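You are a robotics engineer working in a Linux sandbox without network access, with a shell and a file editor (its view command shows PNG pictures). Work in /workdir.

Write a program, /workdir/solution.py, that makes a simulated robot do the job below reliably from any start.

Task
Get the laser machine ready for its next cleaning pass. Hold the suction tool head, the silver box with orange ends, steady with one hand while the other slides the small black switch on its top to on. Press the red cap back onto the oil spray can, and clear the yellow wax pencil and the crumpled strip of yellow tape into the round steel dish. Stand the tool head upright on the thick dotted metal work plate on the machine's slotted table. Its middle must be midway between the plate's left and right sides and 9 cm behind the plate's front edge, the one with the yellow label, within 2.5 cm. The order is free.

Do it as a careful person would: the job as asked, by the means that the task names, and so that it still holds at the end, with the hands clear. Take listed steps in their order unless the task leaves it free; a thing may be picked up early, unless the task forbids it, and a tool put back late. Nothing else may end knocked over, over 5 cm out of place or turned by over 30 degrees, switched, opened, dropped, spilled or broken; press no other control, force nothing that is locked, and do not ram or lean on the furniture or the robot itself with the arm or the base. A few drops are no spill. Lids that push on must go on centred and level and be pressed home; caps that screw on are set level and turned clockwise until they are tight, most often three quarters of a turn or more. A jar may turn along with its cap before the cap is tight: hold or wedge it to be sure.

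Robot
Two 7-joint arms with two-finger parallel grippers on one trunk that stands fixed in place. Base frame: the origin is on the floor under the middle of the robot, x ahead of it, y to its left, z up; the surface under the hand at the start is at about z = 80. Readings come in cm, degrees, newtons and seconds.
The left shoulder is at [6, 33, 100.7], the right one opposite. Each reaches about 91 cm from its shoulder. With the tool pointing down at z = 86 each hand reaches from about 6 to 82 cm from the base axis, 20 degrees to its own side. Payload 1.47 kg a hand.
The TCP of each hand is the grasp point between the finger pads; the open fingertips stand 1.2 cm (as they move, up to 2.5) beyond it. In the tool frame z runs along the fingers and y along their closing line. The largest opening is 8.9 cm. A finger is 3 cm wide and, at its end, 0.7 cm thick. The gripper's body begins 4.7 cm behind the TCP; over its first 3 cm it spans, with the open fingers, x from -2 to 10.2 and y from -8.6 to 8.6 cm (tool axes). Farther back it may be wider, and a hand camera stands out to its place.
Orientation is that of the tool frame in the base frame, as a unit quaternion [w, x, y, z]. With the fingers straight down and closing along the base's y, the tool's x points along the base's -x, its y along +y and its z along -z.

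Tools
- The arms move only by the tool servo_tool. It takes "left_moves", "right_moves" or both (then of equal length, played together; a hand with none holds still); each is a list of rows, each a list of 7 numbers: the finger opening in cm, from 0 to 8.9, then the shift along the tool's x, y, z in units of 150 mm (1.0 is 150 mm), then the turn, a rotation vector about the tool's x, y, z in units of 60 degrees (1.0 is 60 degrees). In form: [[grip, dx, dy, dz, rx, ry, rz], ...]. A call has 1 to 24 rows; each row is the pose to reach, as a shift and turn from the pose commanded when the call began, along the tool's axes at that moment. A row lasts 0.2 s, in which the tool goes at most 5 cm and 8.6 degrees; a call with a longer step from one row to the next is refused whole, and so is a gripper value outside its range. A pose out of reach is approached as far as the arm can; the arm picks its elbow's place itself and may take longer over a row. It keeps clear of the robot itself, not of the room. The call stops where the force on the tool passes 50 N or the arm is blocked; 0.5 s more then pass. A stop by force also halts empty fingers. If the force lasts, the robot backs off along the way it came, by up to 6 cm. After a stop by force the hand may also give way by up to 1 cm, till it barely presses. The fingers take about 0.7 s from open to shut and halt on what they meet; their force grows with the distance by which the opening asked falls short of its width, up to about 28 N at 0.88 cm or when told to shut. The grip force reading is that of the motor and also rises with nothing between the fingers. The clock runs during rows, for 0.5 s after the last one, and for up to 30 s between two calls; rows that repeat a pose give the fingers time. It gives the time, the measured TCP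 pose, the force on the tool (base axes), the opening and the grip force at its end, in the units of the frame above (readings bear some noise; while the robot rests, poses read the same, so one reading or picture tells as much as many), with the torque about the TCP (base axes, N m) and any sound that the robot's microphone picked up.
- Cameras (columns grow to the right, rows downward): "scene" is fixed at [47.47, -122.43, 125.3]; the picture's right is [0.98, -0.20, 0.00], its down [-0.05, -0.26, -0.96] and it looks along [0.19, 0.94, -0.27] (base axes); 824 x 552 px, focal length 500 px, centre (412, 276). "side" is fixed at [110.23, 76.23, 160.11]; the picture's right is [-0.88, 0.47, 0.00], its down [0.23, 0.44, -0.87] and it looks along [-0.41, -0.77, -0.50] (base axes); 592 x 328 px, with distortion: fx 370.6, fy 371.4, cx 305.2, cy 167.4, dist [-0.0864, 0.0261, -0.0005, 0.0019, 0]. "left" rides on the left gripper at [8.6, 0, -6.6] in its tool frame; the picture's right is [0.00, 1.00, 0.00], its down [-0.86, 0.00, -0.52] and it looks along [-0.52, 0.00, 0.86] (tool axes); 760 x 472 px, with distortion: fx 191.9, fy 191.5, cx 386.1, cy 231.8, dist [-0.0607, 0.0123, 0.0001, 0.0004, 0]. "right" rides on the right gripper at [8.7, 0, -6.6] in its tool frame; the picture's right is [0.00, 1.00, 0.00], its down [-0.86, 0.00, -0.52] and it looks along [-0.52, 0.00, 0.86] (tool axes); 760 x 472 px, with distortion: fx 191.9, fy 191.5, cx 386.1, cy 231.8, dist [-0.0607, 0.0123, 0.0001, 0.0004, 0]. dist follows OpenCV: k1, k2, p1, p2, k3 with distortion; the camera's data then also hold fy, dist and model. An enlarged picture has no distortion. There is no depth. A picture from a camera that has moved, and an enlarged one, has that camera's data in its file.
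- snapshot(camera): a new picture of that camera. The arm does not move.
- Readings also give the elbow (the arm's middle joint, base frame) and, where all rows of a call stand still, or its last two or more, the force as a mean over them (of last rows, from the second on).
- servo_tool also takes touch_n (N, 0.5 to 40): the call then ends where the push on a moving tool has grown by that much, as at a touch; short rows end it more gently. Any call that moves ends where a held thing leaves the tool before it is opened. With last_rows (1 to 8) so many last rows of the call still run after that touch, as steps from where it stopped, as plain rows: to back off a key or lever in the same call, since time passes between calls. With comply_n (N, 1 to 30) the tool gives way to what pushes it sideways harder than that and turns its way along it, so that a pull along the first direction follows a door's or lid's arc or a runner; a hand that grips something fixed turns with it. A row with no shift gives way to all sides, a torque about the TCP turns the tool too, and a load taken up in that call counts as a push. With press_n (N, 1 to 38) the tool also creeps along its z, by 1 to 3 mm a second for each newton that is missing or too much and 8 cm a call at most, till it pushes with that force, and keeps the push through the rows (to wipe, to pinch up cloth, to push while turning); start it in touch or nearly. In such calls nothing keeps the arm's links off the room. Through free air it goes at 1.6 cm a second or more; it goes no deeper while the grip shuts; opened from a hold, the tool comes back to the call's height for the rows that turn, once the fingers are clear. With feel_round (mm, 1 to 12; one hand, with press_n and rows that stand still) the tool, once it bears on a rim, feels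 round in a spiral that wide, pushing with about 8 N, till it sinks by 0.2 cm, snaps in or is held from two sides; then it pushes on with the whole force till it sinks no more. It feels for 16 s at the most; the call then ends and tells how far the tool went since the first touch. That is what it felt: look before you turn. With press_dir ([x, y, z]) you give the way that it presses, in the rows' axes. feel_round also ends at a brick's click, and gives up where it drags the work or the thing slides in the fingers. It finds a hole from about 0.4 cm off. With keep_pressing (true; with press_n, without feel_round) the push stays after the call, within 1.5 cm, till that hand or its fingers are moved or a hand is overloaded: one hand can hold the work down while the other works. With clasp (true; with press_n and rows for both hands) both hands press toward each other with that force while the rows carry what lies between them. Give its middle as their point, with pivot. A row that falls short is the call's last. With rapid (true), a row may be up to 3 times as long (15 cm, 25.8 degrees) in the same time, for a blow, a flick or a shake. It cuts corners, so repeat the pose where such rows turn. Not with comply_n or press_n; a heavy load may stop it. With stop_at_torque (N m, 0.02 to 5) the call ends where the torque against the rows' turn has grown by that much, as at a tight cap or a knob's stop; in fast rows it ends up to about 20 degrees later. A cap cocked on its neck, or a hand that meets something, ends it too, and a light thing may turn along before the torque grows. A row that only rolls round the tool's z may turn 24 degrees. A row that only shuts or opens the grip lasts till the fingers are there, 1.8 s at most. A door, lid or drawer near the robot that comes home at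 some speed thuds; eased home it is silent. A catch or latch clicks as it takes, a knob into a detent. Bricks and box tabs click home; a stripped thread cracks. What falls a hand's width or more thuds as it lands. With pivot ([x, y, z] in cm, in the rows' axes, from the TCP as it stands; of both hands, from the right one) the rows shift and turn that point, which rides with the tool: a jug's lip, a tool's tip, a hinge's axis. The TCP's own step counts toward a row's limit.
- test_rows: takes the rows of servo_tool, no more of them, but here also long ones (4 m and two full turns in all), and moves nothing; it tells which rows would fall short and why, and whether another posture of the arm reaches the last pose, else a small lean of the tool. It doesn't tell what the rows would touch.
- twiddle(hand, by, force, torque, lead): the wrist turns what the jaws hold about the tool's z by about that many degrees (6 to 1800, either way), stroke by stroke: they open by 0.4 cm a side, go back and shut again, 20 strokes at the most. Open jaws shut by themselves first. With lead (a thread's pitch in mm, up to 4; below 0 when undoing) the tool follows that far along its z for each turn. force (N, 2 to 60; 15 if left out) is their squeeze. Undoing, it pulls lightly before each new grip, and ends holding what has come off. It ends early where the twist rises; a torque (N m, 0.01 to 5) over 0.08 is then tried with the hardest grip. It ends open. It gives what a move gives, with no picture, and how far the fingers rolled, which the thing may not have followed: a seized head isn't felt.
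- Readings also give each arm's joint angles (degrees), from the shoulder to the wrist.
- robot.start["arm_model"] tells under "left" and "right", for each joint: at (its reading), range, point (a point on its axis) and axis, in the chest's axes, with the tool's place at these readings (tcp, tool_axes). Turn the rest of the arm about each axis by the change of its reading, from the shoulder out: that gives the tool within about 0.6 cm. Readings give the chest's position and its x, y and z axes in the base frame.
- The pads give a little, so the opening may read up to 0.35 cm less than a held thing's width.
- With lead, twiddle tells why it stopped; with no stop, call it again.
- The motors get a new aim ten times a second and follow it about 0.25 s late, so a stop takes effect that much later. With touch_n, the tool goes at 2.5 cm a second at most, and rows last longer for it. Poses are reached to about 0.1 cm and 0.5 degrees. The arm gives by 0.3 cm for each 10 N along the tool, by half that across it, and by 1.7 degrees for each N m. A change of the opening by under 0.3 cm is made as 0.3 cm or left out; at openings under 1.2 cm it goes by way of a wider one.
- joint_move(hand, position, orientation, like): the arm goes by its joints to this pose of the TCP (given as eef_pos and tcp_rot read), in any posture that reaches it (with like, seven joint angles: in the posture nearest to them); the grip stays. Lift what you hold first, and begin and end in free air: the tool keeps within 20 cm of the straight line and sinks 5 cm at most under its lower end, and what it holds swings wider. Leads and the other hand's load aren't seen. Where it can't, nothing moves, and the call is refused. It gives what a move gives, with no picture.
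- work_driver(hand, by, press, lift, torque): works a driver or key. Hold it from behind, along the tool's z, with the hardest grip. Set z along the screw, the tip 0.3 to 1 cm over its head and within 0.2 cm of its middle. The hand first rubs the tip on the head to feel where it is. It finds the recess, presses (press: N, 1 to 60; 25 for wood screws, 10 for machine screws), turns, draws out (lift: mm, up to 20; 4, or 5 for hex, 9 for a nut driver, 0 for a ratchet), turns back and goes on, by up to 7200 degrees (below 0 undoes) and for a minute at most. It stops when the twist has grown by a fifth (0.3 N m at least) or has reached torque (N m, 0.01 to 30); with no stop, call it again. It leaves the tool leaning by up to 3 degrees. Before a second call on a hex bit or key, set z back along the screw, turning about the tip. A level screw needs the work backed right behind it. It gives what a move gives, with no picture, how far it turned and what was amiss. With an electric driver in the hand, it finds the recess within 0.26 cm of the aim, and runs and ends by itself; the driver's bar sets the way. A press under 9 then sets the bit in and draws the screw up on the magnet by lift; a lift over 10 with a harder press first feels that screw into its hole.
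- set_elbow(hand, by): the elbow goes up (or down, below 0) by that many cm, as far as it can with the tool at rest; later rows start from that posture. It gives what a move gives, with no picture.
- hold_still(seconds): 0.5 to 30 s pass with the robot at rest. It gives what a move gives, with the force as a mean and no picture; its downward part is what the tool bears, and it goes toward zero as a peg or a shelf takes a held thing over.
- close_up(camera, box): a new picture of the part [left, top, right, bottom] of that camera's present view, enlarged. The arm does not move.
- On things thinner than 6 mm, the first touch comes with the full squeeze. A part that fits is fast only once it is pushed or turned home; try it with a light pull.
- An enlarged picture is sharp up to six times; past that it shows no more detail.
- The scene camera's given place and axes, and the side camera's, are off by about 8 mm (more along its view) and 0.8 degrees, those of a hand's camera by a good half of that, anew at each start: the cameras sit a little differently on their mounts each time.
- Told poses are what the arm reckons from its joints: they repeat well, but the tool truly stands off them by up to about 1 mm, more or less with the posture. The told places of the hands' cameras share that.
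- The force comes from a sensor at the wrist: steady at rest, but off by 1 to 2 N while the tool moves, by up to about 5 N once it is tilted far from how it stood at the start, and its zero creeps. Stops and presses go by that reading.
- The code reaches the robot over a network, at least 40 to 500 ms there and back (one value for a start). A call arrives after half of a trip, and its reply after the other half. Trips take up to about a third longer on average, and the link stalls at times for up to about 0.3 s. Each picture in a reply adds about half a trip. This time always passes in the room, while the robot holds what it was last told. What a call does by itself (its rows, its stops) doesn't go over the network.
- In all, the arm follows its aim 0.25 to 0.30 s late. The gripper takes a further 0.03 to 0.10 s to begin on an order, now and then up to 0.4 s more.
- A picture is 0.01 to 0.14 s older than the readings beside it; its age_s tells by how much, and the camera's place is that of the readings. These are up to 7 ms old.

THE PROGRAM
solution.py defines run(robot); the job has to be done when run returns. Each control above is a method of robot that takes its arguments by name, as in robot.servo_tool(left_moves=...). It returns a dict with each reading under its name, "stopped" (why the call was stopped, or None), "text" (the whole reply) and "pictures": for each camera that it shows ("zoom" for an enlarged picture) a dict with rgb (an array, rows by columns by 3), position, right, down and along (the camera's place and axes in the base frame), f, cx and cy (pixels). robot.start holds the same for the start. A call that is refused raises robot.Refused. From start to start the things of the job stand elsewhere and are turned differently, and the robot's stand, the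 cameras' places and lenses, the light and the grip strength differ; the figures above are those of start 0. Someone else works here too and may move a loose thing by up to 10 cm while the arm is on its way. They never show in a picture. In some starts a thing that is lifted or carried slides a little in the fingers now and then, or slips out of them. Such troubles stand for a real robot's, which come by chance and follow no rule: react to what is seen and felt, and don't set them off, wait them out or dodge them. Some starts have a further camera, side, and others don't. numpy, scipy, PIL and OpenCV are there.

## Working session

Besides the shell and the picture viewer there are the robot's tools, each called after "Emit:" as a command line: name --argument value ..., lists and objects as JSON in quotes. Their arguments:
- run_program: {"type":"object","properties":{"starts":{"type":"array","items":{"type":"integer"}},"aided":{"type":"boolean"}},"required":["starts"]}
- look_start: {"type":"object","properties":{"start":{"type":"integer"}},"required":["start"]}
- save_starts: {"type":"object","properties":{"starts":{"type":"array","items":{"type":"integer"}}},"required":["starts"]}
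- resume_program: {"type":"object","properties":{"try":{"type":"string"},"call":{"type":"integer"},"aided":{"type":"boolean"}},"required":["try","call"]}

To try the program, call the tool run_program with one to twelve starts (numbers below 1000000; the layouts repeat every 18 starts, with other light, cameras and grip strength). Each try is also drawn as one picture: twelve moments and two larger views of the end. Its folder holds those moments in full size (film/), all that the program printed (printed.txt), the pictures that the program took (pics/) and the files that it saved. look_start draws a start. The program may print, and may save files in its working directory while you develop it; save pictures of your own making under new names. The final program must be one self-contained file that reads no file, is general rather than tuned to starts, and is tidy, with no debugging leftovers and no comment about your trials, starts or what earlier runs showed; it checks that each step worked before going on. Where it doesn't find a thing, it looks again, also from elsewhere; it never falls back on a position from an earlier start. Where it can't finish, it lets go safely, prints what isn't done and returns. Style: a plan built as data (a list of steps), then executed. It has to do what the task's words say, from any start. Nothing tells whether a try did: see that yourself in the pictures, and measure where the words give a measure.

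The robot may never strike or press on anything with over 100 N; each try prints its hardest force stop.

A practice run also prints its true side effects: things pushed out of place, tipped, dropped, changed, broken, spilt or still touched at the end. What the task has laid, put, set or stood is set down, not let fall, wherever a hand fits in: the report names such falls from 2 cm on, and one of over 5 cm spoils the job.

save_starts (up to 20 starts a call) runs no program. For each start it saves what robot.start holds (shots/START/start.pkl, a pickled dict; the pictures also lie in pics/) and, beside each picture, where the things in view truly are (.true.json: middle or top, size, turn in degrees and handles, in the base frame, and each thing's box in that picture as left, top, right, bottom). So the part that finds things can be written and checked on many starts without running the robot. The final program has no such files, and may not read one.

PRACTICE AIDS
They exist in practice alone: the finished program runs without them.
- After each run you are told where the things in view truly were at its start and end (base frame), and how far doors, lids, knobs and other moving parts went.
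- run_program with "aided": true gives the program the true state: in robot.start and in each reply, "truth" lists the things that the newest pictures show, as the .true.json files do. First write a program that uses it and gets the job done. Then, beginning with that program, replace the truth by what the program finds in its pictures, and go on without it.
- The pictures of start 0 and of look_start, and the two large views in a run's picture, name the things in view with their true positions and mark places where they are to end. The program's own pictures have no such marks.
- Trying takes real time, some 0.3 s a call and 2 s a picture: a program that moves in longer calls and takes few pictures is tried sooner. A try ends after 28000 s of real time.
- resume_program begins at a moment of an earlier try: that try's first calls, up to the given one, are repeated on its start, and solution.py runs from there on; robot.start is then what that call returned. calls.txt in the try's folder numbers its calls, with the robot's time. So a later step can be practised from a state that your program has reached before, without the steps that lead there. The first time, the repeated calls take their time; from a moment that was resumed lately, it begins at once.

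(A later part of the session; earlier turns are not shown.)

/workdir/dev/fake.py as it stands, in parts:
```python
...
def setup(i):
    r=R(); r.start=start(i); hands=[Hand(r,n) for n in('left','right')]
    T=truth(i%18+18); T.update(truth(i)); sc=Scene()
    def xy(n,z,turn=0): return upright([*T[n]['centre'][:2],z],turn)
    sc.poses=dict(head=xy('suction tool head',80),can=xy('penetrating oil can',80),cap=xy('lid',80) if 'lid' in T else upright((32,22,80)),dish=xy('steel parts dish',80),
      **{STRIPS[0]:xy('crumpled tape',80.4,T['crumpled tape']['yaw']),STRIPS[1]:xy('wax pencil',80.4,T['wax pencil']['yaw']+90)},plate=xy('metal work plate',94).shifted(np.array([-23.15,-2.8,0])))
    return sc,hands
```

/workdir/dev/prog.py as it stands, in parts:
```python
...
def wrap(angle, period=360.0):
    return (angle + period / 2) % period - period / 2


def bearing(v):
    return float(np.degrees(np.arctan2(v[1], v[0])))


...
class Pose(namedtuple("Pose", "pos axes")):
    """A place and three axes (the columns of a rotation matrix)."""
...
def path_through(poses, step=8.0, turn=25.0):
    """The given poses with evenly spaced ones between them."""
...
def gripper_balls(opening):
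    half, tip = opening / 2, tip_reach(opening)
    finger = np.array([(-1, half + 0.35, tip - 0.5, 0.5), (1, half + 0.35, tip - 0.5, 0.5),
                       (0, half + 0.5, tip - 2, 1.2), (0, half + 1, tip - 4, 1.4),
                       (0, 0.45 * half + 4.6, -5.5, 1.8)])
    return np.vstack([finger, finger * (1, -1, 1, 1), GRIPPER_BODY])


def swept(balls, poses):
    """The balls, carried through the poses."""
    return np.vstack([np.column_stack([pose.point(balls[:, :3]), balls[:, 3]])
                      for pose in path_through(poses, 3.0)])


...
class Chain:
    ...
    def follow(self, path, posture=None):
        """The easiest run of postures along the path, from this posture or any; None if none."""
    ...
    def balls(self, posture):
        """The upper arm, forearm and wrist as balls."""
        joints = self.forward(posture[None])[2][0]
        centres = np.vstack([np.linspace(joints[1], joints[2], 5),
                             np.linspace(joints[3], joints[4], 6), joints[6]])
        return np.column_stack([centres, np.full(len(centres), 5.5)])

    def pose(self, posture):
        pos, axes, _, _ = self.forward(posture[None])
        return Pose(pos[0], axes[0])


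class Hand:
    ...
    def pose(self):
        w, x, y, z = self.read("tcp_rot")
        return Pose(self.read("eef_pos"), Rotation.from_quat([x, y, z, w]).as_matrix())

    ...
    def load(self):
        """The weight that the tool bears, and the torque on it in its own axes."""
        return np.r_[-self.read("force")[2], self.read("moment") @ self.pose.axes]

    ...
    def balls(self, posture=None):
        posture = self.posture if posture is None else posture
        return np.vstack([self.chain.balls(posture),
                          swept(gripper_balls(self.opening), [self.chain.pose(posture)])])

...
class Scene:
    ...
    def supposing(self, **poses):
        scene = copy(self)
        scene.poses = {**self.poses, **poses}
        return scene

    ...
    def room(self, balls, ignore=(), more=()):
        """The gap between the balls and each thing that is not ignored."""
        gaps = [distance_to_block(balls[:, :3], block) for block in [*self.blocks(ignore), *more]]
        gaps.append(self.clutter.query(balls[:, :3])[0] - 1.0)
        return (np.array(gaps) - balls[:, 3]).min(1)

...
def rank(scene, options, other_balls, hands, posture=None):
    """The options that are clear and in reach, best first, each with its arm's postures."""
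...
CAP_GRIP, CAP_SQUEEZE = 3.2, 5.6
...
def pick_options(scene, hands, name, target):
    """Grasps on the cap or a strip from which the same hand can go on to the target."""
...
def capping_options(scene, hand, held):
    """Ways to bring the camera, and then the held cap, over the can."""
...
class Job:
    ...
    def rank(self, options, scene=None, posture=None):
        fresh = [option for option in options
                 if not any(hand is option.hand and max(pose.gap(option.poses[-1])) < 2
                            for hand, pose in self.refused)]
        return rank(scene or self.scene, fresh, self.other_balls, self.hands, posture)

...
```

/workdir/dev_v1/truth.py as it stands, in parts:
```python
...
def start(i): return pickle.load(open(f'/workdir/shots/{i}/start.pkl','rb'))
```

```bash
cd /workdir && cat dev/p2_vision.py
```

```text
# ---------------------------------------------------------------- pictures

HUES = {"red": (1.0, 10.0), "orange": (35.0, 10.0), "yellow": (61.0, 13.0)}
GRIPPER_SLOPE = 0.72  # below this slope of its rays a hand camera sees the gripper's body


class View:
    """A hand camera's picture, with the camera's place corrected by its mount error."""

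    def __init__(self, picture, mount):
        self.rgb = np.ascontiguousarray(picture["rgb"])
        self.focal = np.array([picture["f"], picture.get("fy", picture["f"])])
        self.centre = np.array([picture["cx"], picture["cy"]]) - 0.5
        self.dist = np.array(picture.get("dist", np.zeros(5)), float)
        axes = np.column_stack([picture["right"], picture["down"], picture["along"]])
        self.told = Pose(np.array(picture["position"], float),
                         Rotation.from_matrix(axes).as_matrix())
        self.size = np.array(self.rgb.shape[1::-1])
        self.layers = {}
        self.remount(mount)

    def remount(self, mount):
        self.pose = self.told @ Pose(mount[:3], Rotation.from_rotvec(mount[3:]).as_matrix())

    def project(self, points):
        """Pixels of base-frame points; those behind the camera or its gripper go far off."""
        x, y, z = np.moveaxis(self.pose.local(points).astype(np.float32), -1, 0)
        hidden = (z < 0.3 * np.hypot(x, y)) | (y > GRIPPER_SLOPE * z)
        z = np.where(hidden, np.inf, z)
        x, y = x / z, y / z
        if self.dist.any():
            k1, k2, p1, p2, k3 = self.dist.tolist()
            r2 = x * x + y * y
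            gain = 1 + r2 * (k1 + r2 * (k2 + r2 * k3))
            x, y = (x * gain + 2 * p1 * x * y + p2 * (r2 + 2 * x * x),
                    y * gain + 2 * p2 * x * y + p1 * (r2 + 2 * y * y))
        pixels = (np.stack([x, y], -1) * self.focal + self.centre).astype(np.float32)
        pixels[hidden] = -1e4
        return pixels

    def shows(self, points, border=4):
        pixels = self.project(points)
        return ((pixels > border) & (pixels < self.size - border)).all(-1)

    def rays(self, pixels):
        flat = ((np.asarray(pixels, float) - self.centre) / self.focal).reshape(-1, 1, 2)
        flat = cv2.undistortPointsIter(flat, np.eye(3), self.dist, None, None,
                                       (cv2.TERM_CRITERIA_COUNT, 20, 0))[:, 0]
        return unit(np.column_stack([flat, np.ones(len(flat))])) @ self.pose.axes.T

    @cached_property
    def hsv(self):
        """Hue, saturation and value, white-balanced on the picture's grey parts."""
        rgb = cv2.GaussianBlur(self.rgb.astype(np.float32), (0, 0), 0.6)
        some = rgb[::4, ::4].reshape(-1, 3)
        top = some.max(1)
        grey = some[(top > 35) & (top < 235) & (some.min(1) > 0.65 * top)]
        if len(grey) > 200:
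            rgb /= np.median(grey / grey.mean(1, keepdims=True), axis=0)
        return cv2.cvtColor(rgb / 255, cv2.COLOR_RGB2HSV)

    def colour(self, name):
        hue, saturation, value = np.moveaxis(self.hsv, -1, 0)
        middle, spread = HUES[name]
        return (np.clip((spread - np.abs(wrap(hue - middle))) / 4 + 0.5, 0, 1)
                * np.clip((saturation - 0.22) / 0.2, 0, 1)
                * np.clip((value - 0.08) / 0.08, 0, 1)).astype(np.float32)

    def edges(self):
        """Each pixel's edge strength (0 to 1) and direction, as a double-angle vector."""
        sigma = 0.7 if self.dist.any() else 1.2
        smooth = cv2.GaussianBlur(self.rgb.astype(np.float32), (0, 0), sigma)
        gx, gy = cv2.Sobel(smooth, -1, 1, 0) / 8, cv2.Sobel(smooth, -1, 0, 1) / 8
        xx, yy, xy = (gx * gx).mean(2), (gy * gy).mean(2), (gx * gy).mean(2)
        slope = np.sqrt(xx + yy) + 1e-3
        return np.dstack([xx - yy, 2 * xy]) / (slope * (slope + 6))[..., None]

    def sample(self, name, pixels, blur=0.0):
        """Reads the edge layer or a colour layer at a table of pixels."""
        if (name, 0.0) not in self.layers:
            self.layers[name, 0.0] = self.edges() if name == "edges" else self.colour(name)
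        if (name, blur) not in self.layers:
            self.layers[name, blur] = cv2.GaussianBlur(self.layers[name, 0.0], (0, 0), blur)
        return cv2.remap(self.layers[name, blur], np.ascontiguousarray(pixels), None,
                         cv2.INTER_LINEAR)


# ---------------------------------------------------------------- camera calibration

def find_features(view):
    """SIFT features of the view, unrolled about the vertical; rays in the camera's axes."""
    size, scale = 900, 440.0

    def directions(row, column):
        x, y = (row - size / 2) / scale, (column - size / 2) / scale
        return unit(np.stack([2 * x, 2 * y, x * x + y * y - 1], -1))

    pixels = view.project(view.pose.pos + 20 * directions(*np.mgrid[:size, :size]))
    seen = ((pixels > 8) & (pixels < view.size - 8)).all(-1).astype(np.uint8)
    grey = cv2.remap(cv2.cvtColor(view.rgb, cv2.COLOR_RGB2GRAY), pixels, None, cv2.INTER_CUBIC)
    sift = cv2.SIFT_create(2500, contrastThreshold=0.012, enable_precise_upscale=True)
    points, codes = sift.detectAndCompute(grey, cv2.erode(seen, np.ones((11, 11), np.uint8)))
    if len(points) < 10:
        raise Trouble("a hand camera shows next to nothing")
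    column, row = np.array([p.pt for p in points]).T
    return directions(row, column) @ view.pose.axes, codes


def calibrate(views):
    """Finds how the camera really sits on its hand, and the points in space that it saw."""
    features = [find_features(view) for view in views]
    matches = []
    for i, j in combinations(range(len(views)), 2):
        if norm(views[i].pose.pos - views[j].pose.pos) > 4:
            for best, second in cv2.BFMatcher().knnMatch(features[i][1], features[j][1], 2):
                if best.distance < 0.88 * second.distance:
                    matches.append((i, j, features[i][0][best.queryIdx],
                                    features[j][0][best.trainIdx]))
    if len(matches) < 100:
        raise Trouble("the views have too little in common to calibrate a camera")
    first, second, rays_a, rays_b = map(np.array, zip(*matches))

    def sight_lines(mount):
        for view in views:
            view.remount(mount)
        pos, axes = map(np.array, zip(*(view.pose for view in views)))
        return (pos[first], np.einsum("nij,nj->ni", axes[first], rays_a),
                pos[second], np.einsum("nij,nj->ni", axes[second], rays_b))

    def miss(mount):
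        pa, a, pb, b = sight_lines(mount)
        na, nb = np.cross(unit(pb - pa), a), np.cross(unit(pb - pa), b)
        return (na * b).sum(1) / np.hypot(norm(na), norm(nb))

    mount, likely = np.zeros(6), np.array([1.0, 1.0, 1.0, 0.02, 0.02, 0.02])
    for gate, noise in ((0.05, 0.008), (0.012, 0.002), (0.005, 0.001)):
        good = np.abs(miss(mount)) < gate
        mount = least_squares(lambda m: np.r_[miss(m)[good] / noise, m / likely], mount,
                              loss="cauchy", x_scale=likely).x
    good = np.abs(miss(mount)) < 0.003
    if good.sum() < 60:
        raise Trouble("the views do not agree on how a camera sits")
    pa, a, pb, b = (part[good] for part in sight_lines(mount))
    across = np.cross(a, b)
    depth = (np.cross(pb - pa, b) * across).sum(1) / np.maximum(norm(across), 1e-6) ** 2
    return mount, (pa + depth[:, None] * a)[(depth > 8) & (norm(across) > 0.12)]


# ---------------------------------------------------------------- what the things look like

def ring(radius, z, centre=(0.0, 0.0), count=32, arc=(0, 360)):
    """Short strokes round a level circle, or along an arc of it."""
    angle = np.radians(np.linspace(*arc, 2 * count + 1)[1::2, None] + [-0.5, 0.5])
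    return np.stack([centre[0] + radius * np.cos(angle), centre[1] + radius * np.sin(angle),
                     np.full_like(angle, z)], -1)


def line(a, b, count):
    """Short strokes along a straight edge."""
    part = (np.arange(count)[:, None] + [0.48, 0.52]) / count
    return np.asarray(a, float) + part[..., None] * np.subtract(b, a)


# Strokes lie on a thing's edges; spots are points that have (+1) or lack (-1) its colour.
Shape = namedtuple("Shape", "strokes colour spots weights")


def shape(strokes, colour=None, has=(), lacks=()):
    weights = [1 / len(has) for _ in has] + [-1 / len(lacks) for _ in lacks]
    return Shape(np.concatenate(strokes), colour, np.array([*has, *lacks]), np.array(weights))


# The tool head: its origin is under its middle, y runs to the end with the ribbed stub.
STUB = np.array([0.17, 5.6, 0.0])
STUB_WIDTH, HEAD_HEIGHT, BODY_HEIGHT, FOOT = 4.1, 19.4, 12.5, (-3.15, 1.3)
SWITCH = np.array([-0.25, -7.8, BODY_HEIGHT])
SWITCH_HALF, SWITCH_TRAVEL = 0.8, 0.9
END_PROFILE = [(-3.15, 11.2), (-2.4, 12.45), (-1.0, 12.7), (0.6, 12.7), (2.0, 12.1), (3.0, 10.4)]
HEAD = shape(
    [ring(1.76, HEAD_HEIGHT, STUB, 20), ring(2.04, 19.08, STUB, 20), ring(2.52, 12.95, STUB, 16)]
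    + [line((-1.1, y, 12.35), (0.55, y, 12.35), 2)
       for slot in range(-2, 3) for y in -3.0 + 0.8 * slot + np.array([-0.17, 0.17])]
    + [line((a[0], y, a[1]), (b[0], y, b[1]), 1)
       for a, b in zip(END_PROFILE, END_PROFILE[1:]) for y in (-11.15, -10.3, 10.3, 11.15)],
    "orange",
    has=[(x, y, z) for x, z in END_PROFILE for y in (-10.75, 10.75)]
    + list(ring(2.35, 13.2, STUB, 6)[:, 0]),
    lacks=[(0, y, BODY_HEIGHT) for y in (-8, -5, -2, 1)] + [STUB + HEAD_HEIGHT * UP])
OUTLINE = [(-3.15, 0.1), (-2.85, 6.0), (-2.55, 11.3), (-1.0, 12.7), (1.4, 12.4), (2.9, 10.6),
           (3.25, 8.8), (2.3, 4.7), (1.3, 0.1)]
WHOLE_HEAD = shape(
    [ring(2.0, z, STUB, 10) for z in (14.5, 16.0, 17.5, 18.4)]
    + [ring(2.04, 19.08, STUB, 20), ring(2.52, 12.95, STUB, 10)]
    + [line((a[0], y, a[1]), (b[0], y, b[1]), int(np.hypot(*np.subtract(a, b)) / 2.5) + 1)
       for a, b in zip(OUTLINE, OUTLINE[1:] + OUTLINE[:1]) for y in (-11.15, -10.3, 10.3, 11.15)],
    "orange",
    has=[(0.92 * x, y, 0.3 + 0.95 * z) for x, z in OUTLINE for y in (-10.75, 10.75)]
    + list(ring(2.35, 13.2, STUB, 6)[:, 0]),
    lacks=[(0, y, z) for y in (-7, -2, 2, 7) for z in (3, 9)] + [STUB + 18 * UP])
SLIDER = shape([line((-0.5, y, 0.45), (0.5, y, 0.45), 5) for y in (-0.85, 0.85)]
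               + [line((x, -0.6, 0.45), (x, 0.6, 0.45), 3) for x in (-0.7, 0.7)])

CAN_RADIUS, CAN_HEIGHT, CAP_SEAT = 3.3, 16.2, 13.0
CAN = shape([ring(0.76, 15.98, count=12), ring(1.32, 14.94, count=16), ring(1.6, 14.94, count=20),
             ring(3.22, 12.62, count=36), ring(3.3, 0.4, count=12)])

CAP_HEIGHT = 4.55
CAP = shape([ring(3.17, 4.3), ring(3.28, 0.05, count=16)], "red",
            has=[*ring(2.4, 4.4, count=10)[:, 0], *ring(2.6, 0.8, count=10)[:, 0]],
            lacks=ring(5.2, 2.3, count=12)[:, 0])
HELD_CAP = shape([ring(3.28, 0.02, count=16, arc=(-45, 45)),
                  ring(3.0, 4.48, count=16, arc=(135, 225))], "red",
                 has=ring(3.28, 0.35, count=8, arc=(-40, 40))[:, 0],
                 lacks=ring(3.28, -0.35, count=8, arc=(-40, 40))[:, 0])
AROUND_CAP = np.vstack([ring(4.6, z)[:, 0] for z in (-0.8, CAP_HEIGHT)])

# The pencil and the tape: the origin is in the middle and x runs along them.
STRIP_HALF, STRIP_HEIGHT = 6.1, 0.4
STRIP = shape([line((-5.5, y, 0), (5.5, y, 0), 8) for y in (-0.45, 0.45)]
              + [line((x, -0.3, 0), (x, 0.3, 0), 3) for x in (-STRIP_HALF, STRIP_HALF)], "yellow",
              has=[(x, 0, 0) for x in np.linspace(-5.4, 5.4, 15)],
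              lacks=[(x, y, 0) for x in (-4.5, -1.5, 1.5, 4.5) for y in (-1.3, 1.3)]
              + [(x, 0, 0) for x in (-7.2, -6.7, 6.7, 7.2)])

DISH_RADIUS, DISH_HEIGHT, DISH_FLOOR = 7.5, 4.2, 1.4
DISH = shape([ring(7.5, DISH_HEIGHT, count=36), ring(6.28, DISH_FLOOR, count=36)])

# The work plate: its origin is midway along its front edge, level with the dotted top; x runs back.
PLATE_HEIGHT, PLATE_HALF = 14.0, 16.0
LABEL = np.array([0.0, -0.9, -2.8])
PLATE = shape(
    [line((6, y, 0), (40, y, 0), 16) for y in (-15.85, 15.85)]
    + [line((0, y, -1.55), (4, y, -1.55), 3) for y in (-PLATE_HALF, PLATE_HALF)]
    + [line((x, -15, z), (x, 15, z), 10) for x, z in ((0, -3.8), (0, -1.55), (5.85, 0))]
    + [ring(r, 0, (2.55, y), 8) for r in (0.95, 1.4) for y in (-13.7, 13.7)],
    "yellow",
    has=[LABEL + (0, y, z) for y in (-2.2, 0, 2.2) for z in (-0.45, 0.45)],
    lacks=[LABEL + (0, y, z) for y, z in ((-4.2, 0), (4.2, 0), (0, -2.2), (0, 2.2))])


# ---------------------------------------------------------------- finding things

def match(model, views, pos, axes, blur=0.0, edge_weight=1.0):
    """How well the shape fits the views at each of these places and axes (1 is very well)."""
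    scores, rows = np.zeros(len(pos)), np.broadcast_to(axes, (len(pos), 3, 3)).transpose(0, 2, 1)
    batch = 30000 // (len(model.spots) + 2 * len(model.strokes) * bool(edge_weight))
    for start in range(0, len(pos), batch):
        part = slice(start, start + batch)
        if edge_weight:
            ends = model.strokes.reshape(-1, 3) @ rows[part] + pos[part, None]
        if model.colour:
            spots = model.spots @ rows[part] + pos[part, None]
        for view in views:
            if edge_weight:
                pixels = view.project(ends)
                tx, ty = np.moveaxis(unit(pixels[:, 1::2] - pixels[:, ::2]), -1, 0)
                edge = view.sample("edges", (pixels[:, ::2] + pixels[:, 1::2]) / 2, blur)
                along = edge[..., 0] * (ty * ty - tx * tx) - edge[..., 1] * 2 * tx * ty
                scores[part] += edge_weight * along.mean(1)
            if model.colour:
                scores[part] += view.sample(model.colour, view.project(spots), blur) @ model.weights
    return scores / len(views)


def search(model, views, guess, span, step, keep=1, **how):
    """The best poses on a grid of x, y and turn about the guess, each with its score."""
    x, y, turns = (size * np.arange(-round(reach / size), round(reach / size) + 1)
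                   for reach, size in zip(span, (step[0], step[0], step[1])))
    pos = guess.pos + np.stack(np.meshgrid(x, y, [0.0]), -1).reshape(-1, 3)
    axes = about("z", turns[:, None]) @ guess.axes
    scores, found = np.array([match(model, views, pos, some, **how) for some in axes]), []
    for _ in range(keep):
        i, j = np.unravel_index(scores.argmax(), scores.shape)
        found.append((scores[i, j], Pose(pos[j], axes[i])))
        scores[np.ix_(np.abs(wrap(turns - turns[i])) < 30, norm(pos - pos[j]) < 2.5)] = -9
    return found


def polish(model, views, guess, step, turns):
    """Closes in on the best pose near the guess; gives its score and the pose."""
    for size, blur in ((step, 1.0), (step / 3, 0.0), (step / 9, 0.0)):
        span = (3 * size, 3 * size, 12 * size * turns)
        (score, guess), = search(model, views, guess, span, (size, 4 * size), blur=blur)
    return score, guess


def locate(model, views, guess, span):
    """Scored poses of the shape within the span (x, y, turn) of the guess."""
    if model.colour:
        rough = search(model, views, guess, span, (0.9, 8.0), 4, blur=1.5, edge_weight=0)
    else:
        rough = search(model, views, guess, span, (0.5, 8.0), 4, blur=1.2)
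    return [polish(model, views, pose, 0.3, span[2] > 0) for _, pose in [*rough, (0, guess)]]


def best_of(found):
    return max(found, key=lambda pair: pair[0], default=(-np.inf, None))


def evolve(model, views, pos, axes, stages):
    """Improves poses by random moves every way; a stage is (poses kept, tries, size, blur)."""
    rng = np.random.default_rng(0)
    coloured = model.spots[model.weights > 0]
    middle = coloured.mean(0)
    radius, centres = norm(coloured - middle).mean(), pos + axes @ middle
    for keep, tries, size, blur in stages:
        moves = size * rng.normal(size=(len(axes), tries, 6)) * rng.random((len(axes), tries, 1))
        moves[:, 0] = 0
        turns = Rotation.from_rotvec(moves[..., 3:].reshape(-1, 3) / radius).as_matrix()
        centres = (centres[:, None] + moves[..., :3]).reshape(-1, 3)
        axes = turns @ np.repeat(axes, tries, 0)
        scores = match(model, views, centres - axes @ middle, axes, blur, blur < 2)
        best = scores.reshape(-1, tries).argmax(1) + np.arange(0, len(scores), tries)
        best = best[np.argsort(-scores[best])[:keep]]
        centres, axes, scores = centres[best], axes[best], scores[best]
    return [(score, Pose(centre - turn @ middle, turn))
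            for score, centre, turn in zip(scores, centres, axes)]


FINE_STAGES = [(8, 100, size, blur) for size, blur in
               ((1.0, 1.5), (0.8, 1.5), (0.6, 1.0), (0.5, 1.0), (0.4, 1.0), (0.3, 0), (0.2, 0), (0.1, 0))]
ROUGH_STAGES = [(1000, 1, 0, 2.0), (500, 30, 1.5, 2.0), (250, 30, 1.0, 2.0), (100, 30, 1.0, 1.5),
                (40, 50, 1.0, 1.5), (16, 80, 1.0, 1.5)]


def settle(model, views, guesses):
    """Scored poses, tilted or not, near the guesses."""
    pos, axes = map(np.array, zip(*guesses))
    return evolve(model, views, pos, axes, FINE_STAGES)


def coloured_points(colour, views, low, high):
    """Points within these bounds that have the colour in the views that show them."""
    rng, found = np.random.default_rng(0), []
    for _ in range(16):
        points, strength, weights = rng.uniform(low, high, (200, 200, 3)), 0.0, 1e-3
        for view in views:
            weight = view.shows(points) / norm(points - view.pose.pos)
            strength += weight * view.sample(colour, view.project(points), 1.0)
            weights += weight
        strength = (strength / weights).ravel()
        best = np.argsort(-strength)[:100]
        found.append(points.reshape(-1, 3)[best[strength[best] > 0.4]])
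    return np.vstack(found)


def hunt(model, views, points):
    """Scored poses of a thing that lies anyhow, with two of its coloured spots on these points."""
    rng = np.random.default_rng(0)
    if len(points) < 2:
        return []
    pairs = [rng.choice(source.astype(np.float32), (2, 400000))
             for source in (points, model.spots[model.weights > 0])]
    apart, wanted = (norm(b - a) for a, b in pairs)
    fitting = np.flatnonzero((np.abs(apart - wanted) < 0.7) & (wanted > 0.6 * wanted.max()))[:20000]
    if not len(fitting):
        return []
    frames = []
    for a, b in (pair[:, fitting].astype(float) for pair in pairs):
        x = unit(b - a)
        y = unit(np.cross(x, rng.normal(size=x.shape)))
        frames.append(((a + b) / 2, np.stack([x, y, np.cross(x, y)], -1)))
    (there, seen), (here, own) = frames
    axes = seen @ own.transpose(0, 2, 1)
    pos = there - (axes @ here[..., None])[..., 0]
    return evolve(model, views, pos, axes, ROUGH_STAGES + FINE_STAGES)


def locate_held_cap(view, guess):
    """Where the cap sits between the fingers; the guess's x points to the camera's side."""
    shifts = flat_grid((2.0, 2.0), 0.04).reshape(-1, 3)[:, (0, 2, 1)]
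    pos = guess.point(shifts)
    scores = match(HELD_CAP, [view], pos, guess.axes, blur=1.0)
    best = (scores - 0.05 * norm(shifts)).argmax()
    return scores[best], Pose(pos[best], guess.axes)
```

```bash
cd /workdir && ls runs | tail -20; cat dev/fake.py; cat tmp/p1.py; cat dev/trace_run.py; cat dev/show.sh; cat dev/rv.py; cat dev/ed.py
```

```text
017_start6
018_start6
019_start6
020_start6
021_start16
021_start17
021_start18
021_start19
021_start20
021_start21
021_start22
021_start23
022_start17
022_start21
022_start24
022_start25
022_start26
022_start27
022_start28
022_start29
import sys; sys.path.insert(0,'/workdir/dev')
from prog import *
from truth import *
class R: pass
def setup(i):
    r=R(); r.start=start(i); hands=[Hand(r,n) for n in('left','right')]
    T=truth(i%18+18); T.update(truth(i)); sc=Scene()
    def xy(n,z,turn=0): return upright([*T[n]['centre'][:2],z],turn)
    sc.poses=dict(head=xy('suction tool head',80),can=xy('penetrating oil can',80),cap=xy('lid',80) if 'lid' in T else upright((32,22,80)),dish=xy('steel parts dish',80),
      **{STRIPS[0]:xy('crumpled tape',80.4,T['crumpled tape']['yaw']),STRIPS[1]:xy('wax pencil',80.4,T['wax pencil']['yaw']+90)},plate=xy('metal work plate',94).shifted(np.array([-23.15,-2.8,0])))
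    return sc,hands
import sys; sys.path.insert(0,'dev')
from fake import *
import time
np.set_printoptions(precision=0,suppress=True,linewidth=200)
def desc(r,k=3):
    if not r: return 'NONE'
    o,t=r[0]; p=o.poses[k]; return f"{o.hand.name[0]} h{bearing(p.axes[:,1])+90:.0f} l{np.degrees(np.arccos(-p.axes[2,2])):.0f} n{len(r)}"
for i in range(18):
    sc,H=setup(i); t=time.time()
    if i==0: print(H[0].chain.wrist,H[0].chain.length)
    far=lambda h: np.array([[20,-h.side*58,112,5.]])
    goal=sc.poses['plate']@upright((GOAL_DEPTH,0,0))
    hold=rank(sc,hold_options(sc,H[0]),far,H); s=f'{i} hold {desc(hold)}'
    if hold:
        B=H[0].balls(hold[0][1][-1]); s+=' push '+desc(rank(sc,push_options(sc,H[1]),lambda h:B,H),2)
    s+=' | carry '+desc(rank(sc,carry_options(sc,H,goal),far,H))
    for n,tg in ((STRIPS[0],'dish'),(STRIPS[1],'dish'),('cap','can')):
        s+=f' | {n[0]} '+desc(rank(sc,pick_options(sc,H,n,sc.poses[tg].pos),far,H))
    print(s,round(time.time()-t,1))
"""Development wrapper: runs dev/prog.py and logs what it does."""
import sys,time,traceback,pickle; sys.path.insert(0,'/workdir/dev')
import numpy as np, prog
np.set_printoptions(precision=2,suppress=True,linewidth=250)
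class Spy:
    def __init__(s,r,log): s.r=r; s.log=log; s.start=r.start; s.Refused=r.Refused; s.n=0; s.last={}; s.pics=[]; s.npic=0
    def __getattr__(s,k):
        fn=getattr(s.r,k)
        def call(**kw):
            s.n+=1
            try: rep=fn(**kw)
            except s.r.Refused as e: s.log(f'#{s.n} {k} REFUSED {e}'); raise
            h=kw.get('hand') or kw.get('camera') or ('left' if 'left_moves' in kw else 'right' if 'right_moves' in kw else s.h); s.h=h
            if k=='test_rows': s.log(f'#{s.n} test {h} '+rep['text'][:200].replace('\n',' ')); return rep
            if k in('snapshot','close_up'):
                p=list(rep['pictures'].values())[0]; s.npic+=1
                T={t['name'].split()[-1]:(t['centre'],t.get('yaw'),t.get('tilt'),t.get('handles')) for t in rep.get('truth',[]) if 'laser' not in t['name'] and t['centre'][2]<125}
                for a,(c,yaw,tilt,_) in T.items():
                    if a in('head','can','pencil','tape','dish','lid'):
                        if a in s.last and (np.linalg.norm(np.subtract(c,s.last[a][0]))>0.9 or abs((tilt or 0)-(s.last[a][2] or 0))>4): s.log(f'   TRUTH {a} {c} yaw {yaw} tilt {tilt}')
                        s.last[a]=(c,yaw,tilt)
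                s.pics.append(dict(p,cam=h,n=s.n,truth=T,kind=k)); s.log(f'#{s.n} {k} {h} pic{len(s.pics)-1}'); return rep
            g=lambda w: np.array(rep[f'{h}_{w}'])
            heard=[l for l in rep['text'].split('\n') if l.startswith('heard')]
            o={a:b for a,b in kw.items() if a in('touch_n','press_n','comply_n')}
            s.log(f"#{s.n} t{rep['time_s']:.0f} {k[:5]} {h[0]} {o or ''} p{g('eef_pos')} F{g('force')} M{g('moment')} w{g('grip_width')} gf{g('grip_force')} el{g('elbow').round()} q{g('joint angles').round().astype(int)} {heard or ''} {(rep['stopped'] or '')[:110]}")
            return rep
        return call
def run(robot,done=(),drop=None,keep=False):
    '''done: steps taken as done; drop(job,hand,name,poses,n) may let the thing fall.'''
    if 'arm_model' not in robot.start: robot.start.update(arm_model=pickle.load(open('/workdir/shots/0/start.pkl','rb'))['arm_model'],pictures={})
    f=open('log.txt','w'); t0=time.time()
    def log(*a): print(*a,file=f,flush=True)
    spy=Spy(robot,log)
    def P(p): return 'None' if p is None else f'{p.pos} {prog.wrap(p.turn):.1f}'+(f' tilt {p.tilt:.1f} z{p.axes[:,2]}' if p.tilt>.5 else '')
    def wrapf(obj,name,fmt):
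        old=getattr(obj,name); old=getattr(old,'orig',old)
        def new(*a,**k):
            r=old(*a,**k)
            m=fmt(r,*a,**k)
            if m: log('   >',name,m)
            return r
        new.orig=old; setattr(obj,name,new)
    names={id(k.shape):n for n,k in prog.KINDS.items()}
    names[id(prog.WHOLE_HEAD)]='whole'; B=prog.best_of
    wrapf(prog,'locate',lambda r,m,v,*a:f'{names[id(m)]} n{len(v)} {B(r)[0]:.2f} {P(B(r)[1])}')
    wrapf(prog,'settle',lambda r,m,v,*a:f'{names[id(m)]} n{len(v)} {B(r)[0]:.2f} {P(B(r)[1])}')
    wrapf(prog,'hunt',lambda r,m,v,p:f'{names[id(m)]} pts{len(p)} {B(r)[0]:.2f} {P(B(r)[1])}')
    wrapf(prog.Scene,'find',lambda r,s,n:f'{n} {r[0]:.2f} {P(r[1])}')
    wrapf(prog,'polish',lambda r,m,v,g,step,t:f'{names[id(m)]} zoom {r[0]:.2f} {P(r[1])}' if step<0.25 else '')
    wrapf(prog,'calibrate',lambda r,v:f'{r[0][:3]} {np.degrees(r[0][3:])} n{len(r[1])}')
    wrapf(prog,'locate_held_cap',lambda r,v,g:f'{r[0]:.2f} {P(r[1])} shift {g.local(r[1].pos)}')
    wrapf(prog.Job,'slider_travel',lambda r,*a:f'{r:.2f}')
    wrapf(prog.Job,'begin',lambda r,j,w,n:f'{r.hand.name} of {len(w)} lean {np.degrees(np.arccos(np.clip(-r.poses[-1].axes[2,2],-1,1))):.0f} '+' '.join(str(p.pos.round()) for p in r.poses)+f' hd {prog.wrap(prog.bearing(r.poses[-1].axes[:,1])+90):.0f}')
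    J=prog.Job
    if not hasattr(J,'init0'): J.init0,J.carry0,J.plumb0=J.__init__,J.carry,J.plumb
    count={}
    def init(s,r): J.init0(s,r); s.achieved|=set(done)
    def carry(s,hand,name,poses,step=3.5):
        count[name]=count.get(name,0)+1
        at=drop and drop(s,hand,name,poses,count[name])
        if at is not None:
            J.carry0(s,hand,name,at,step); o=hand.opening; log('INJECT DROP',name)
            hand.grip(min(8.9,hand.width+2)); hand.pause(); hand.grip(o); raise prog.Trouble('test drop')
        J.carry0(s,hand,name,poses,step)
    def plumb(s,hand,axis,tare):
        log('   > plumb in',round((hand.load-tare)[1:]@axis/prog.HEAD_TORQUE,1),(hand.load-tare)[0].round(1)); J.plumb0(s,hand,axis,tare); log('   > plumb out',round((hand.load-tare)[1:]@axis/prog.HEAD_TORQUE,1))
    J.__init__,J.carry,J.plumb=init,carry,plumb
    def pr(*a): print(*a); log('PRINT',*a)
    prog.print=pr
    try: prog.run(spy)
    except Exception: log(traceback.format_exc()); print(traceback.format_exc()[-600:])
    log('real',round(time.time()-t0),'cpu',round(time.process_time()))
    pickle.dump(spy.pics,open('pics.pkl','wb'))
#!/bin/bash
grep -v "joint l\|joint r\|snapshot\|close_up\|calibrate" /workdir/runs/$1/log.txt | sed 's/ el\[[^]]*\]//; s/ q\[[^]]*\]//; s/  */ /g; s/stopped in row//; s/; the commanded.*//; s/the force on the tool changed by as much as was asked/touch/; s/(\(left\|right\) hand)//; s/servo //; s/{.touch_n.: \([0-9]*\)}/T\1/' | cut -c1-200
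"""Views of a run with its mounts."""
import sys,pickle,re; sys.path.insert(0,'/workdir/dev')
from prog import *
np.set_printoptions(precision=2,suppress=True,linewidth=200)
def load(run):
    P=pickle.load(open(f'/workdir/runs/{run}/pics.pkl','rb')); L=open(f'/workdir/runs/{run}/log.txt').read()
    ms=re.findall(r'calibrate \[([^]]*)\] \[([^]]*)\]',L)
    M={h:np.r_[np.array(a.split(),float),np.radians(np.array(b.split(),float))] for h,(a,b) in zip(('left','right'),ms)}
    for p in P: p['view']=View(p,M[p['cam']])
    return P
def rect(v,plane,reach,ppc=20,grid=2):
    g=np.stack(np.meshgrid(np.arange(-reach[0],reach[0],1/ppc),np.arange(reach[1],-reach[1],-1/ppc),[0.]),-1)[:,:,0]
    im=cv2.remap(v.rgb,v.project(plane.point(g)),None,cv2.INTER_CUBIC)
    o=im.copy(); 
    for k in range(-20,21,grid):
        x=int((k+reach[0])*ppc); y=int((reach[1]-k)*ppc); c=(0,255,0) if k==0 else (0,200,255)
        cv2.line(o,(x,0),(x,o.shape[0]),c,1); cv2.line(o,(0,y),(o.shape[1],y),c,1)
    return cv2.addWeighted(im,.7,o,.3,0)
def sub(f,a,b):
    f='/workdir/dev/'+{'1':'p1_geometry.py','2':'p2_vision.py','3':'p3_arms.py','4':'p4_planning.py','5':'p5_job.py'}.get(str(f),str(f))
    s=open(f).read(); assert s.count(a)==1,(f,a,s.count(a)); open(f,'w').write(s.replace(a,b))
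```

```bash
cd /workdir && cat runs/022_start25/printed.txt; ls runs/022_start25; cat runs/022_start25/calls.txt | head -150 | cut -c1-170; cat dev/truth.py
```

```text
Trying to press the cap onto the can: no hand has a free way to the can
Trying to press the cap onto the can: no hand has a free way to the can
All done.
calls.txt
film
film.png
pics
printed.txt
solution.py
1 2.1 s joint_move
2 4.1 s joint_move
3 6.2 s joint_move
4 8.1 s joint_move
5 8.5 s snapshot
6 10.5 s joint_move
7 12.4 s joint_move
8 12.8 s snapshot
9 15.3 s joint_move
10 15.6 s snapshot
11 18.2 s joint_move
12 18.6 s snapshot
13 20.5 s joint_move
14 20.8 s snapshot
15 25.2 s joint_move
16 27.4 s joint_move
17 29.5 s joint_move
18 29.8 s snapshot
19 31.9 s joint_move
20 33.8 s joint_move
21 34.1 s snapshot
22 36.6 s joint_move
23 37.0 s snapshot
24 39.6 s joint_move
25 39.9 s snapshot
26 41.8 s joint_move
27 42.2 s snapshot
28 74.4 s joint_move
29 76.7 s joint_move
30 79.9 s joint_move
31 80.2 s test_rows
32 82.3 s servo_tool
33 82.6 s snapshot
34 83.2 s close_up
35 84.9 s servo_tool
36 85.2 s snapshot
37 85.9 s close_up
38 90.3 s servo_tool
39 90.6 s snapshot
40 91.3 s close_up
41 93.4 s servo_tool
42 96.7 s joint_move
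43 97.1 s test_rows
44 99.4 s servo_tool
45 101.0 s servo_tool
46 101.4 s snapshot
47 102.0 s close_up
48 103.5 s servo_tool
49 107.0 s servo_tool
50 108.2 s servo_tool
51 112.1 s servo_tool
52 113.3 s servo_tool
53 114.7 s servo_tool
54 115.0 s snapshot
55 115.7 s close_up
56 117.4 s servo_tool
57 118.5 s servo_tool
58 120.7 s joint_move
59 122.2 s servo_tool
60 124.5 s servo_tool
61 126.7 s servo_tool
62 127.8 s servo_tool
63 130.1 s joint_move
64 132.4 s joint_move
65 132.7 s test_rows
66 134.6 s servo_tool
67 134.9 s snapshot
68 136.4 s servo_tool
69 136.8 s snapshot
70 140.7 s servo_tool
71 142.6 s servo_tool
72 143.9 s servo_tool
73 145.4 s servo_tool
74 147.7 s servo_tool
75 149.9 s joint_move
76 152.0 s joint_move
77 153.3 s servo_tool
78 153.6 s snapshot
79 155.7 s joint_move
80 157.6 s joint_move
81 157.9 s snapshot
82 160.0 s joint_move
83 160.3 s snapshot
84 162.3 s joint_move
85 164.1 s joint_move
86 164.5 s snapshot
87 166.4 s joint_move
88 166.7 s snapshot
89 170.2 s joint_move
90 172.3 s joint_move
91 174.5 s joint_move
92 176.2 s servo_tool
93 176.6 s snapshot
94 178.7 s joint_move
95 180.7 s joint_move
96 181.1 s snapshot
97 183.2 s joint_move
98 183.5 s snapshot
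99 185.5 s joint_move
100 187.2 s joint_move
101 187.7 s snapshot
102 189.6 s joint_move
103 189.8 s snapshot
104 203.7 s joint_move
105 206.1 s joint_move
106 206.4 s test_rows
107 208.3 s servo_tool
108 208.7 s snapshot
109 210.4 s servo_tool
110 210.7 s snapshot
111 214.6 s servo_tool
112 216.7 s servo_tool
113 218.2 s servo_tool
114 219.7 s servo_tool
115 222.0 s servo_tool
116 224.3 s joint_move
117 226.5 s joint_move
118 227.8 s servo_tool
119 228.1 s snapshot
120 230.1 s joint_move
121 232.0 s joint_move
122 232.3 s snapshot
123 234.4 s joint_move
124 234.7 s snapshot
125 236.7 s joint_move
126 238.4 s joint_move
127 238.8 s snapshot
128 240.9 s joint_move
129 241.4 s snapshot
130 244.7 s joint_move
131 247.1 s joint_move
132 249.5 s joint_move
133 249.8 s snapshot
134 251.8 s joint_move
135 253.7 s joint_move
136 254.0 s snapshot
137 256.1 s joint_move
138 256.4 s snapshot
139 258.4 s joint_move
140 260.2 s joint_move
141 260.5 s snapshot
142 262.6 s joint_move
143 262.9 s snapshot
144 277.4 s joint_move
145 279.8 s joint_move
146 280.1 s test_rows
147 282.0 s servo_tool
148 282.3 s snapshot
149 283.8 s servo_tool
150 284.1 s snapshot
import json,glob,pickle
def truth(i):
    T={}
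    for f in glob.glob(f'/workdir/shots/{i}/pics/*.true.json'):
        for t in json.load(open(f))['things']: T[t['name']]=t
    return T
def start(i): return pickle.load(open(f'/workdir/shots/{i}/start.pkl','rb'))
```

```bash
cd /workdir && cat > tmp/p5.py <<'EOF'
import sys; sys.path.insert(0,'dev')
from fake import *
np.set_printoptions(precision=0,suppress=True,linewidth=200)
for i in range(18):
    sc,H=setup(i)
    print(i,{k:v.pos[:2] for k,v in sc.poses.items()})
EOF
python tmp/p5.py
```

```text
0 {'head': array([ 54., -27.]), 'can': array([49., 21.]), 'cap': array([32., 14.]), 'dish': array([28., -4.]), 'first strip': array([ 36., -50.]), 'second strip': array([ 30., -38.]), 'plate': array([ 80., -31.])}
1 {'head': array([ 49., -16.]), 'can': array([36., 28.]), 'cap': array([32., 18.]), 'dish': array([32., -8.]), 'first strip': array([ 43., -55.]), 'second strip': array([ 37., -29.]), 'plate': array([ 80., -26.])}
2 {'head': array([55., -7.]), 'can': array([42., 22.]), 'cap': array([32., 28.]), 'dish': array([33.,  8.]), 'first strip': array([ 27., -39.]), 'second strip': array([39., -8.]), 'plate': array([ 80., -31.])}
3 {'head': array([62.,  3.]), 'can': array([38., 31.]), 'cap': array([27., 32.]), 'dish': array([37.,  6.]), 'first strip': array([ 18., -21.]), 'second strip': array([ 41., -10.]), 'plate': array([ 75., -26.])}
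4 {'head': array([ 49., -22.]), 'can': array([47.,  9.]), 'cap': array([32., 18.]), 'dish': array([30.,  3.]), 'first strip': array([ 34., -43.]), 'second strip': array([ 33., -17.]), 'plate': array([ 80., -26.])}
5 {'head': array([ 60., -41.]), 'can': array([39., 18.]), 'cap': array([27., 17.]), 'dish': array([33., -8.]), 'first strip': array([ 43., -40.]), 'second strip': array([ 18., -27.]), 'plate': array([ 75., -31.])}
6 {'head': array([ 51., -11.]), 'can': array([40., 31.]), 'cap': array([27., 24.]), 'dish': array([35.,  0.]), 'first strip': array([ 24., -22.]), 'second strip': array([ 42., -26.]), 'plate': array([ 75., -26.])}
7 {'head': array([ 54., -21.]), 'can': array([20., 32.]), 'cap': array([27., 22.]), 'dish': array([35.,  4.]), 'first strip': array([ 25., -33.]), 'second strip': array([ 18., -12.]), 'plate': array([ 75., -16.])}
8 {'head': array([55., -3.]), 'can': array([29., 48.]), 'cap': array([27., 36.]), 'dish': array([29., 19.]), 'first strip': array([ 37., -40.]), 'second strip': array([24., -2.]), 'plate': array([76., -6.])}
9 {'head': array([44., -0.]), 'can': array([32., 43.]), 'cap': array([27., 34.]), 'dish': array([26.,  8.]), 'first strip': array([ 33., -40.]), 'second strip': array([ 23., -16.]), 'plate': array([75., -6.])}
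10 {'head': array([ 44., -15.]), 'can': array([32., 41.]), 'cap': array([27., 29.]), 'dish': array([29., 11.]), 'first strip': array([ 28., -22.]), 'second strip': array([33., -5.]), 'plate': array([ 76., -16.])}
11 {'head': array([ 54., -15.]), 'can': array([34., 11.]), 'cap': array([23., 19.]), 'dish': array([28., -4.]), 'first strip': array([ 23., -51.]), 'second strip': array([ 29., -41.]), 'plate': array([ 75., -36.])}
12 {'head': array([ 44., -35.]), 'can': array([44., 14.]), 'cap': array([32., 22.]), 'dish': array([47.,  0.]), 'first strip': array([ 31., -42.]), 'second strip': array([ 42., -14.]), 'plate': array([ 85., -36.])}
13 {'head': array([ 54., -15.]), 'can': array([48., 16.]), 'cap': array([32., 30.]), 'dish': array([31.,  4.]), 'first strip': array([ 42., -28.]), 'second strip': array([ 28., -19.]), 'plate': array([ 81., -31.])}
14 {'head': array([ 52., -20.]), 'can': array([27., 45.]), 'cap': array([27., 35.]), 'dish': array([38., 18.]), 'first strip': array([ 30., -16.]), 'second strip': array([21., -4.]), 'plate': array([75., -6.])}
15 {'head': array([ 41., -10.]), 'can': array([30., 14.]), 'cap': array([23., 24.]), 'dish': array([27.,  2.]), 'first strip': array([ 36., -51.]), 'second strip': array([ 23., -33.]), 'plate': array([ 75., -31.])}
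16 {'head': array([ 48., -27.]), 'can': array([43., 14.]), 'cap': array([32., 20.]), 'dish': array([31., -5.]), 'first strip': array([ 36., -47.]), 'second strip': array([ 28., -40.]), 'plate': array([ 80., -31.])}
17 {'head': array([ 47., -30.]), 'can': array([39., 24.]), 'cap': array([27., 21.]), 'dish': array([33., -2.]), 'first strip': array([ 38., -39.]), 'second strip': array([ 26., -28.]), 'plate': array([ 75., -26.])}
```

```bash
cd /workdir && cat > tmp/p6.py <<'EOF'
import sys; sys.path.insert(0,'dev')
from fake import *
np.set_printoptions(precision=0,suppress=True,linewidth=200)
def put(hand,posture):
    p=hand.chain.pose(posture); x,y,z,w=Rotation.from_matrix(p.axes).as_quat()
    hand.reply={f'{hand.name}_eef_pos':p.pos,f'{hand.name}_tcp_rot':[w,x,y,z],f'{hand.name}_joint angles':np.degrees(posture)}
held = Pose(np.array([0, 0, CAP_GRIP]), np.diag([1.0, -1.0, -1.0]))
for i in map(int,sys.argv[1:]):
    sc,H=setup(i)
    far=lambda h: H[h is H[0]].balls(H[h is H[0]].rest)
    ways=rank(sc,pick_options(sc,H,'cap',sc.poses['can'].pos),far,H)
    s2=sc.supposing(); del s2.poses['cap']
    for o,t in ways[:8]:
        h=o.hand; tr=h.chain.follow(path_through(o.poses[:4],12.),t[0]); put(h,tr[-1])
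        opts=list(capping_options(s2,h,held)); r=rank(s2,opts,far,H,h.posture)
        print(i,h.name,'heading',round(wrap(bearing(o.poses[3].axes[:,1])+90)),np.degrees(tr[-1]),'->',len(r),[round(wrap(bearing(x.poses[-1].axes[:,1])+90)) for x,_ in r])
        if not r:
            for x in opts:
                g=swept(gripper_balls(x.opening),x.poses); room=s2.room(g,x.ignore,[k.pillar for k in H])
                t=h.chain.follow(path_through(x.poses,12.),h.posture)
                print('    ',round(wrap(bearing(x.poses[-1].axes[:,1])+90)),room.round(1).tolist(),t is not None, None if t is None else s2.room(np.vstack([h.chain.balls(q) for q in t])).min().round(1))
            break
EOF
python tmp/p6.py 7; python tmp/p6.py 0 8 9 14 15 | grep -v '^  '
```

```text
7 left heading -20 [ 27. -37.   0. 173.   0.  44.   7.] -> 2 [-140, 120]
7 left heading -40 [ 27. -37.  -1. 173.  -0.  44. -13.] -> 2 [-140, 120]
7 left heading 0 [ 26. -37.   1. 173.   1.  44.  26.] -> 2 [120, -140]
7 left heading -60 [ 28. -37.  -2. 173.  -1.  44. -32.] -> 2 [-140, 120]
7 left heading -180 [  33.  -37.   -8.  173.   -7.   44. -148.] -> 2 [-140, 120]
7 left heading -80 [ 29. -37.  -3. 173.  -2.  44. -51.] -> 2 [-140, 120]
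7 left heading -100 [ 30. -37.  -3. 173.  -3.  44. -71.] -> 2 [-140, 120]
7 left heading 160 [  34.  -37.   -9.  173.   -7.   44. -168.] -> 2 [120, -140]
0 left heading -40 [ 36. -15.  -0. 158.  -0.  37.  -4.] -> 8 [-40, -60, -20, 0, -80, 20, -100, -120]
0 left heading -20 [ 35. -15.   1. 158.   0.  37.  16.] -> 8 [-20, -40, 0, -60, 20, 40, -80, -100]
0 left heading -60 [ 37. -15.  -1. 158.  -0.  37. -24.] -> 8 [-60, -40, -80, -20, -100, 0, -120, -140]
0 left heading 0 [ 35. -15.   1. 158.   1.  37.  35.] -> 8 [0, -20, 20, -40, 40, -60, 60, -80]
0 left heading -80 [ 37. -15.  -1. 158.  -1.  37. -44.] -> 8 [-80, -60, -100, -40, -120, -20, -140, -160]
0 left heading -100 [ 38. -15.  -2. 158.  -1.  37. -63.] -> 8 [-100, -80, -120, -60, -140, -40, -160, -180]
0 left heading 40 [ 34. -15.   2. 158.   1.  37.  75.] -> 8 [40, 20, 60, 0, 80, -20, 100, -40]
0 left heading -120 [ 38. -15.  -3. 158.  -1.  37. -83.] -> 8 [-120, -100, -140, -80, -160, -60, -40, -180]
8 left heading -140 [  56. -100.  -69.  170.  -71.  104.  -94.] -> 8 [-140, -160, -120, -100, -180, -80, 160, -60]
8 left heading -160 [ -73. -102.   69.  170.   72.  105.  137.] -> 8 [-160, 180, -140, 160, -120, 140, 120, 100]
8 left heading 160 [  36.  -64.  -55.  173.  -52.   68. -170.] -> 8 [160, -180, -160, -140, -120, -100, -80, -60]
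9 left heading -160 [  62. -100.  -69.  170.  -71.  104. -107.] -> 8 [-160, -180, -140, -120, 160, -100, -80, -60]
9 left heading -140 [  62. -100.  -69.  170.  -71.  103.  -88.] -> 8 [-140, -160, -120, -180, -100, 160, -80, 140]
14 left heading -140 [  57. -100.  -69.  170.  -71.  103.  -92.] -> 8 [-140, -160, -120, -180, -100, 160, -80, -60]
15 left heading 80 [-27. -93.  65. 174.  65.  96.  59.] -> 8 [80, 60, 100, 40, 120, 20, 0, 160]
15 left heading -180 [  84.  -95.  -66.  174.  -66.   98. -102.] -> 8 [-180, 160, -160, -140, 120, -120, -100, 100]
15 left heading 120 [  74.  -78.  -58.  176.  -58.   81. -170.] -> 8 [120, 100, 160, -180, -160, -140, -120, -100]
15 left heading 160 [-29. -97.  66. 174.  67.  99. 137.] -> 8 [160, 180, 120, 100, -160, 80, 60, 40]
15 right heading 100 [ 73.  32.   1.  96.  -1.  52. -26.] -> 8 [100, 80, 120, 60, 140, 40, 160, 20]
15 right heading 80 [73. 32.  0. 96. -0. 52. -7.] -> 8 [80, 60, 100, 40, 120, 20, 140, 0]
15 right heading 0 [75. 32. -2. 96.  2. 52. 72.] -> 8 [0, 20, -20, 40, -40, 60, -60, -80]
15 right heading 120 [ 72.  32.   2.  96.  -1.  52. -46.] -> 8 [120, 100, 140, 80, 160, 60, 180, 40]
```

```bash
cd /workdir && grep -H "moved\|not where" runs/*/printed.txt | cut -c1-170 | head -40; cat runs/022_start27/printed.txt; python - <<'EOF'
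import pickle
s=pickle.load(open('shots/0/start.pkl','rb'))
print(s['arm_model']['left']['range'])
EOF
```

```text
runs/009_start0/printed.txt:Trying to stand the tool head on the work plate: the head has moved
runs/009_start0/printed.txt:Trying to stand the tool head on the work plate: the head has moved
runs/012_start1/printed.txt:Trying to switch the tool head on: the head is not where it was
runs/012_start1/printed.txt:Trying to switch the tool head on: the head is not where it was
runs/012_start1/printed.txt:Trying to switch the tool head on: the head is not where it was
runs/012_start1/printed.txt:Trying to switch the tool head on: the head is not where it was
runs/012_start1/printed.txt:Trying to switch the tool head on: the head is not where it was
runs/012_start1/printed.txt:Trying to clear the pencil into the dish: the pencil is not where it was
runs/012_start3/printed.txt:Trying to clear the tape into the dish: the tape is not where it was
runs/013_start5/printed.txt:Trying to clear the pencil into the dish: it found no way there; nothing moved
runs/013_start6/printed.txt:Trying to stand the tool head on the work plate: the head is not where it was
runs/013_start6/printed.txt:Trying to stand the tool head on the work plate: the head is not where it was
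runs/013_start6/printed.txt:Trying to stand the tool head on the work plate: the head is not where it was
runs/013_start6/printed.txt:Trying to stand the tool head on the work plate: the head is not where it was
runs/022_start27/printed.txt:Trying to clear the first strip (pencil or tape) into the dish: the first strip has moved
Trying to clear the first strip (pencil or tape) into the dish: the fingers did not close on the first strip
Trying to clear the first strip (pencil or tape) into the dish: the first strip has moved
All done.
[[-175.0, 175.0], [-116.0, 118.0], [-175.0, 175.0], [-3.0, 181.0], [-175.0, 175.0], [-95.0, 178.0], [-175.0, 175.0]]
```

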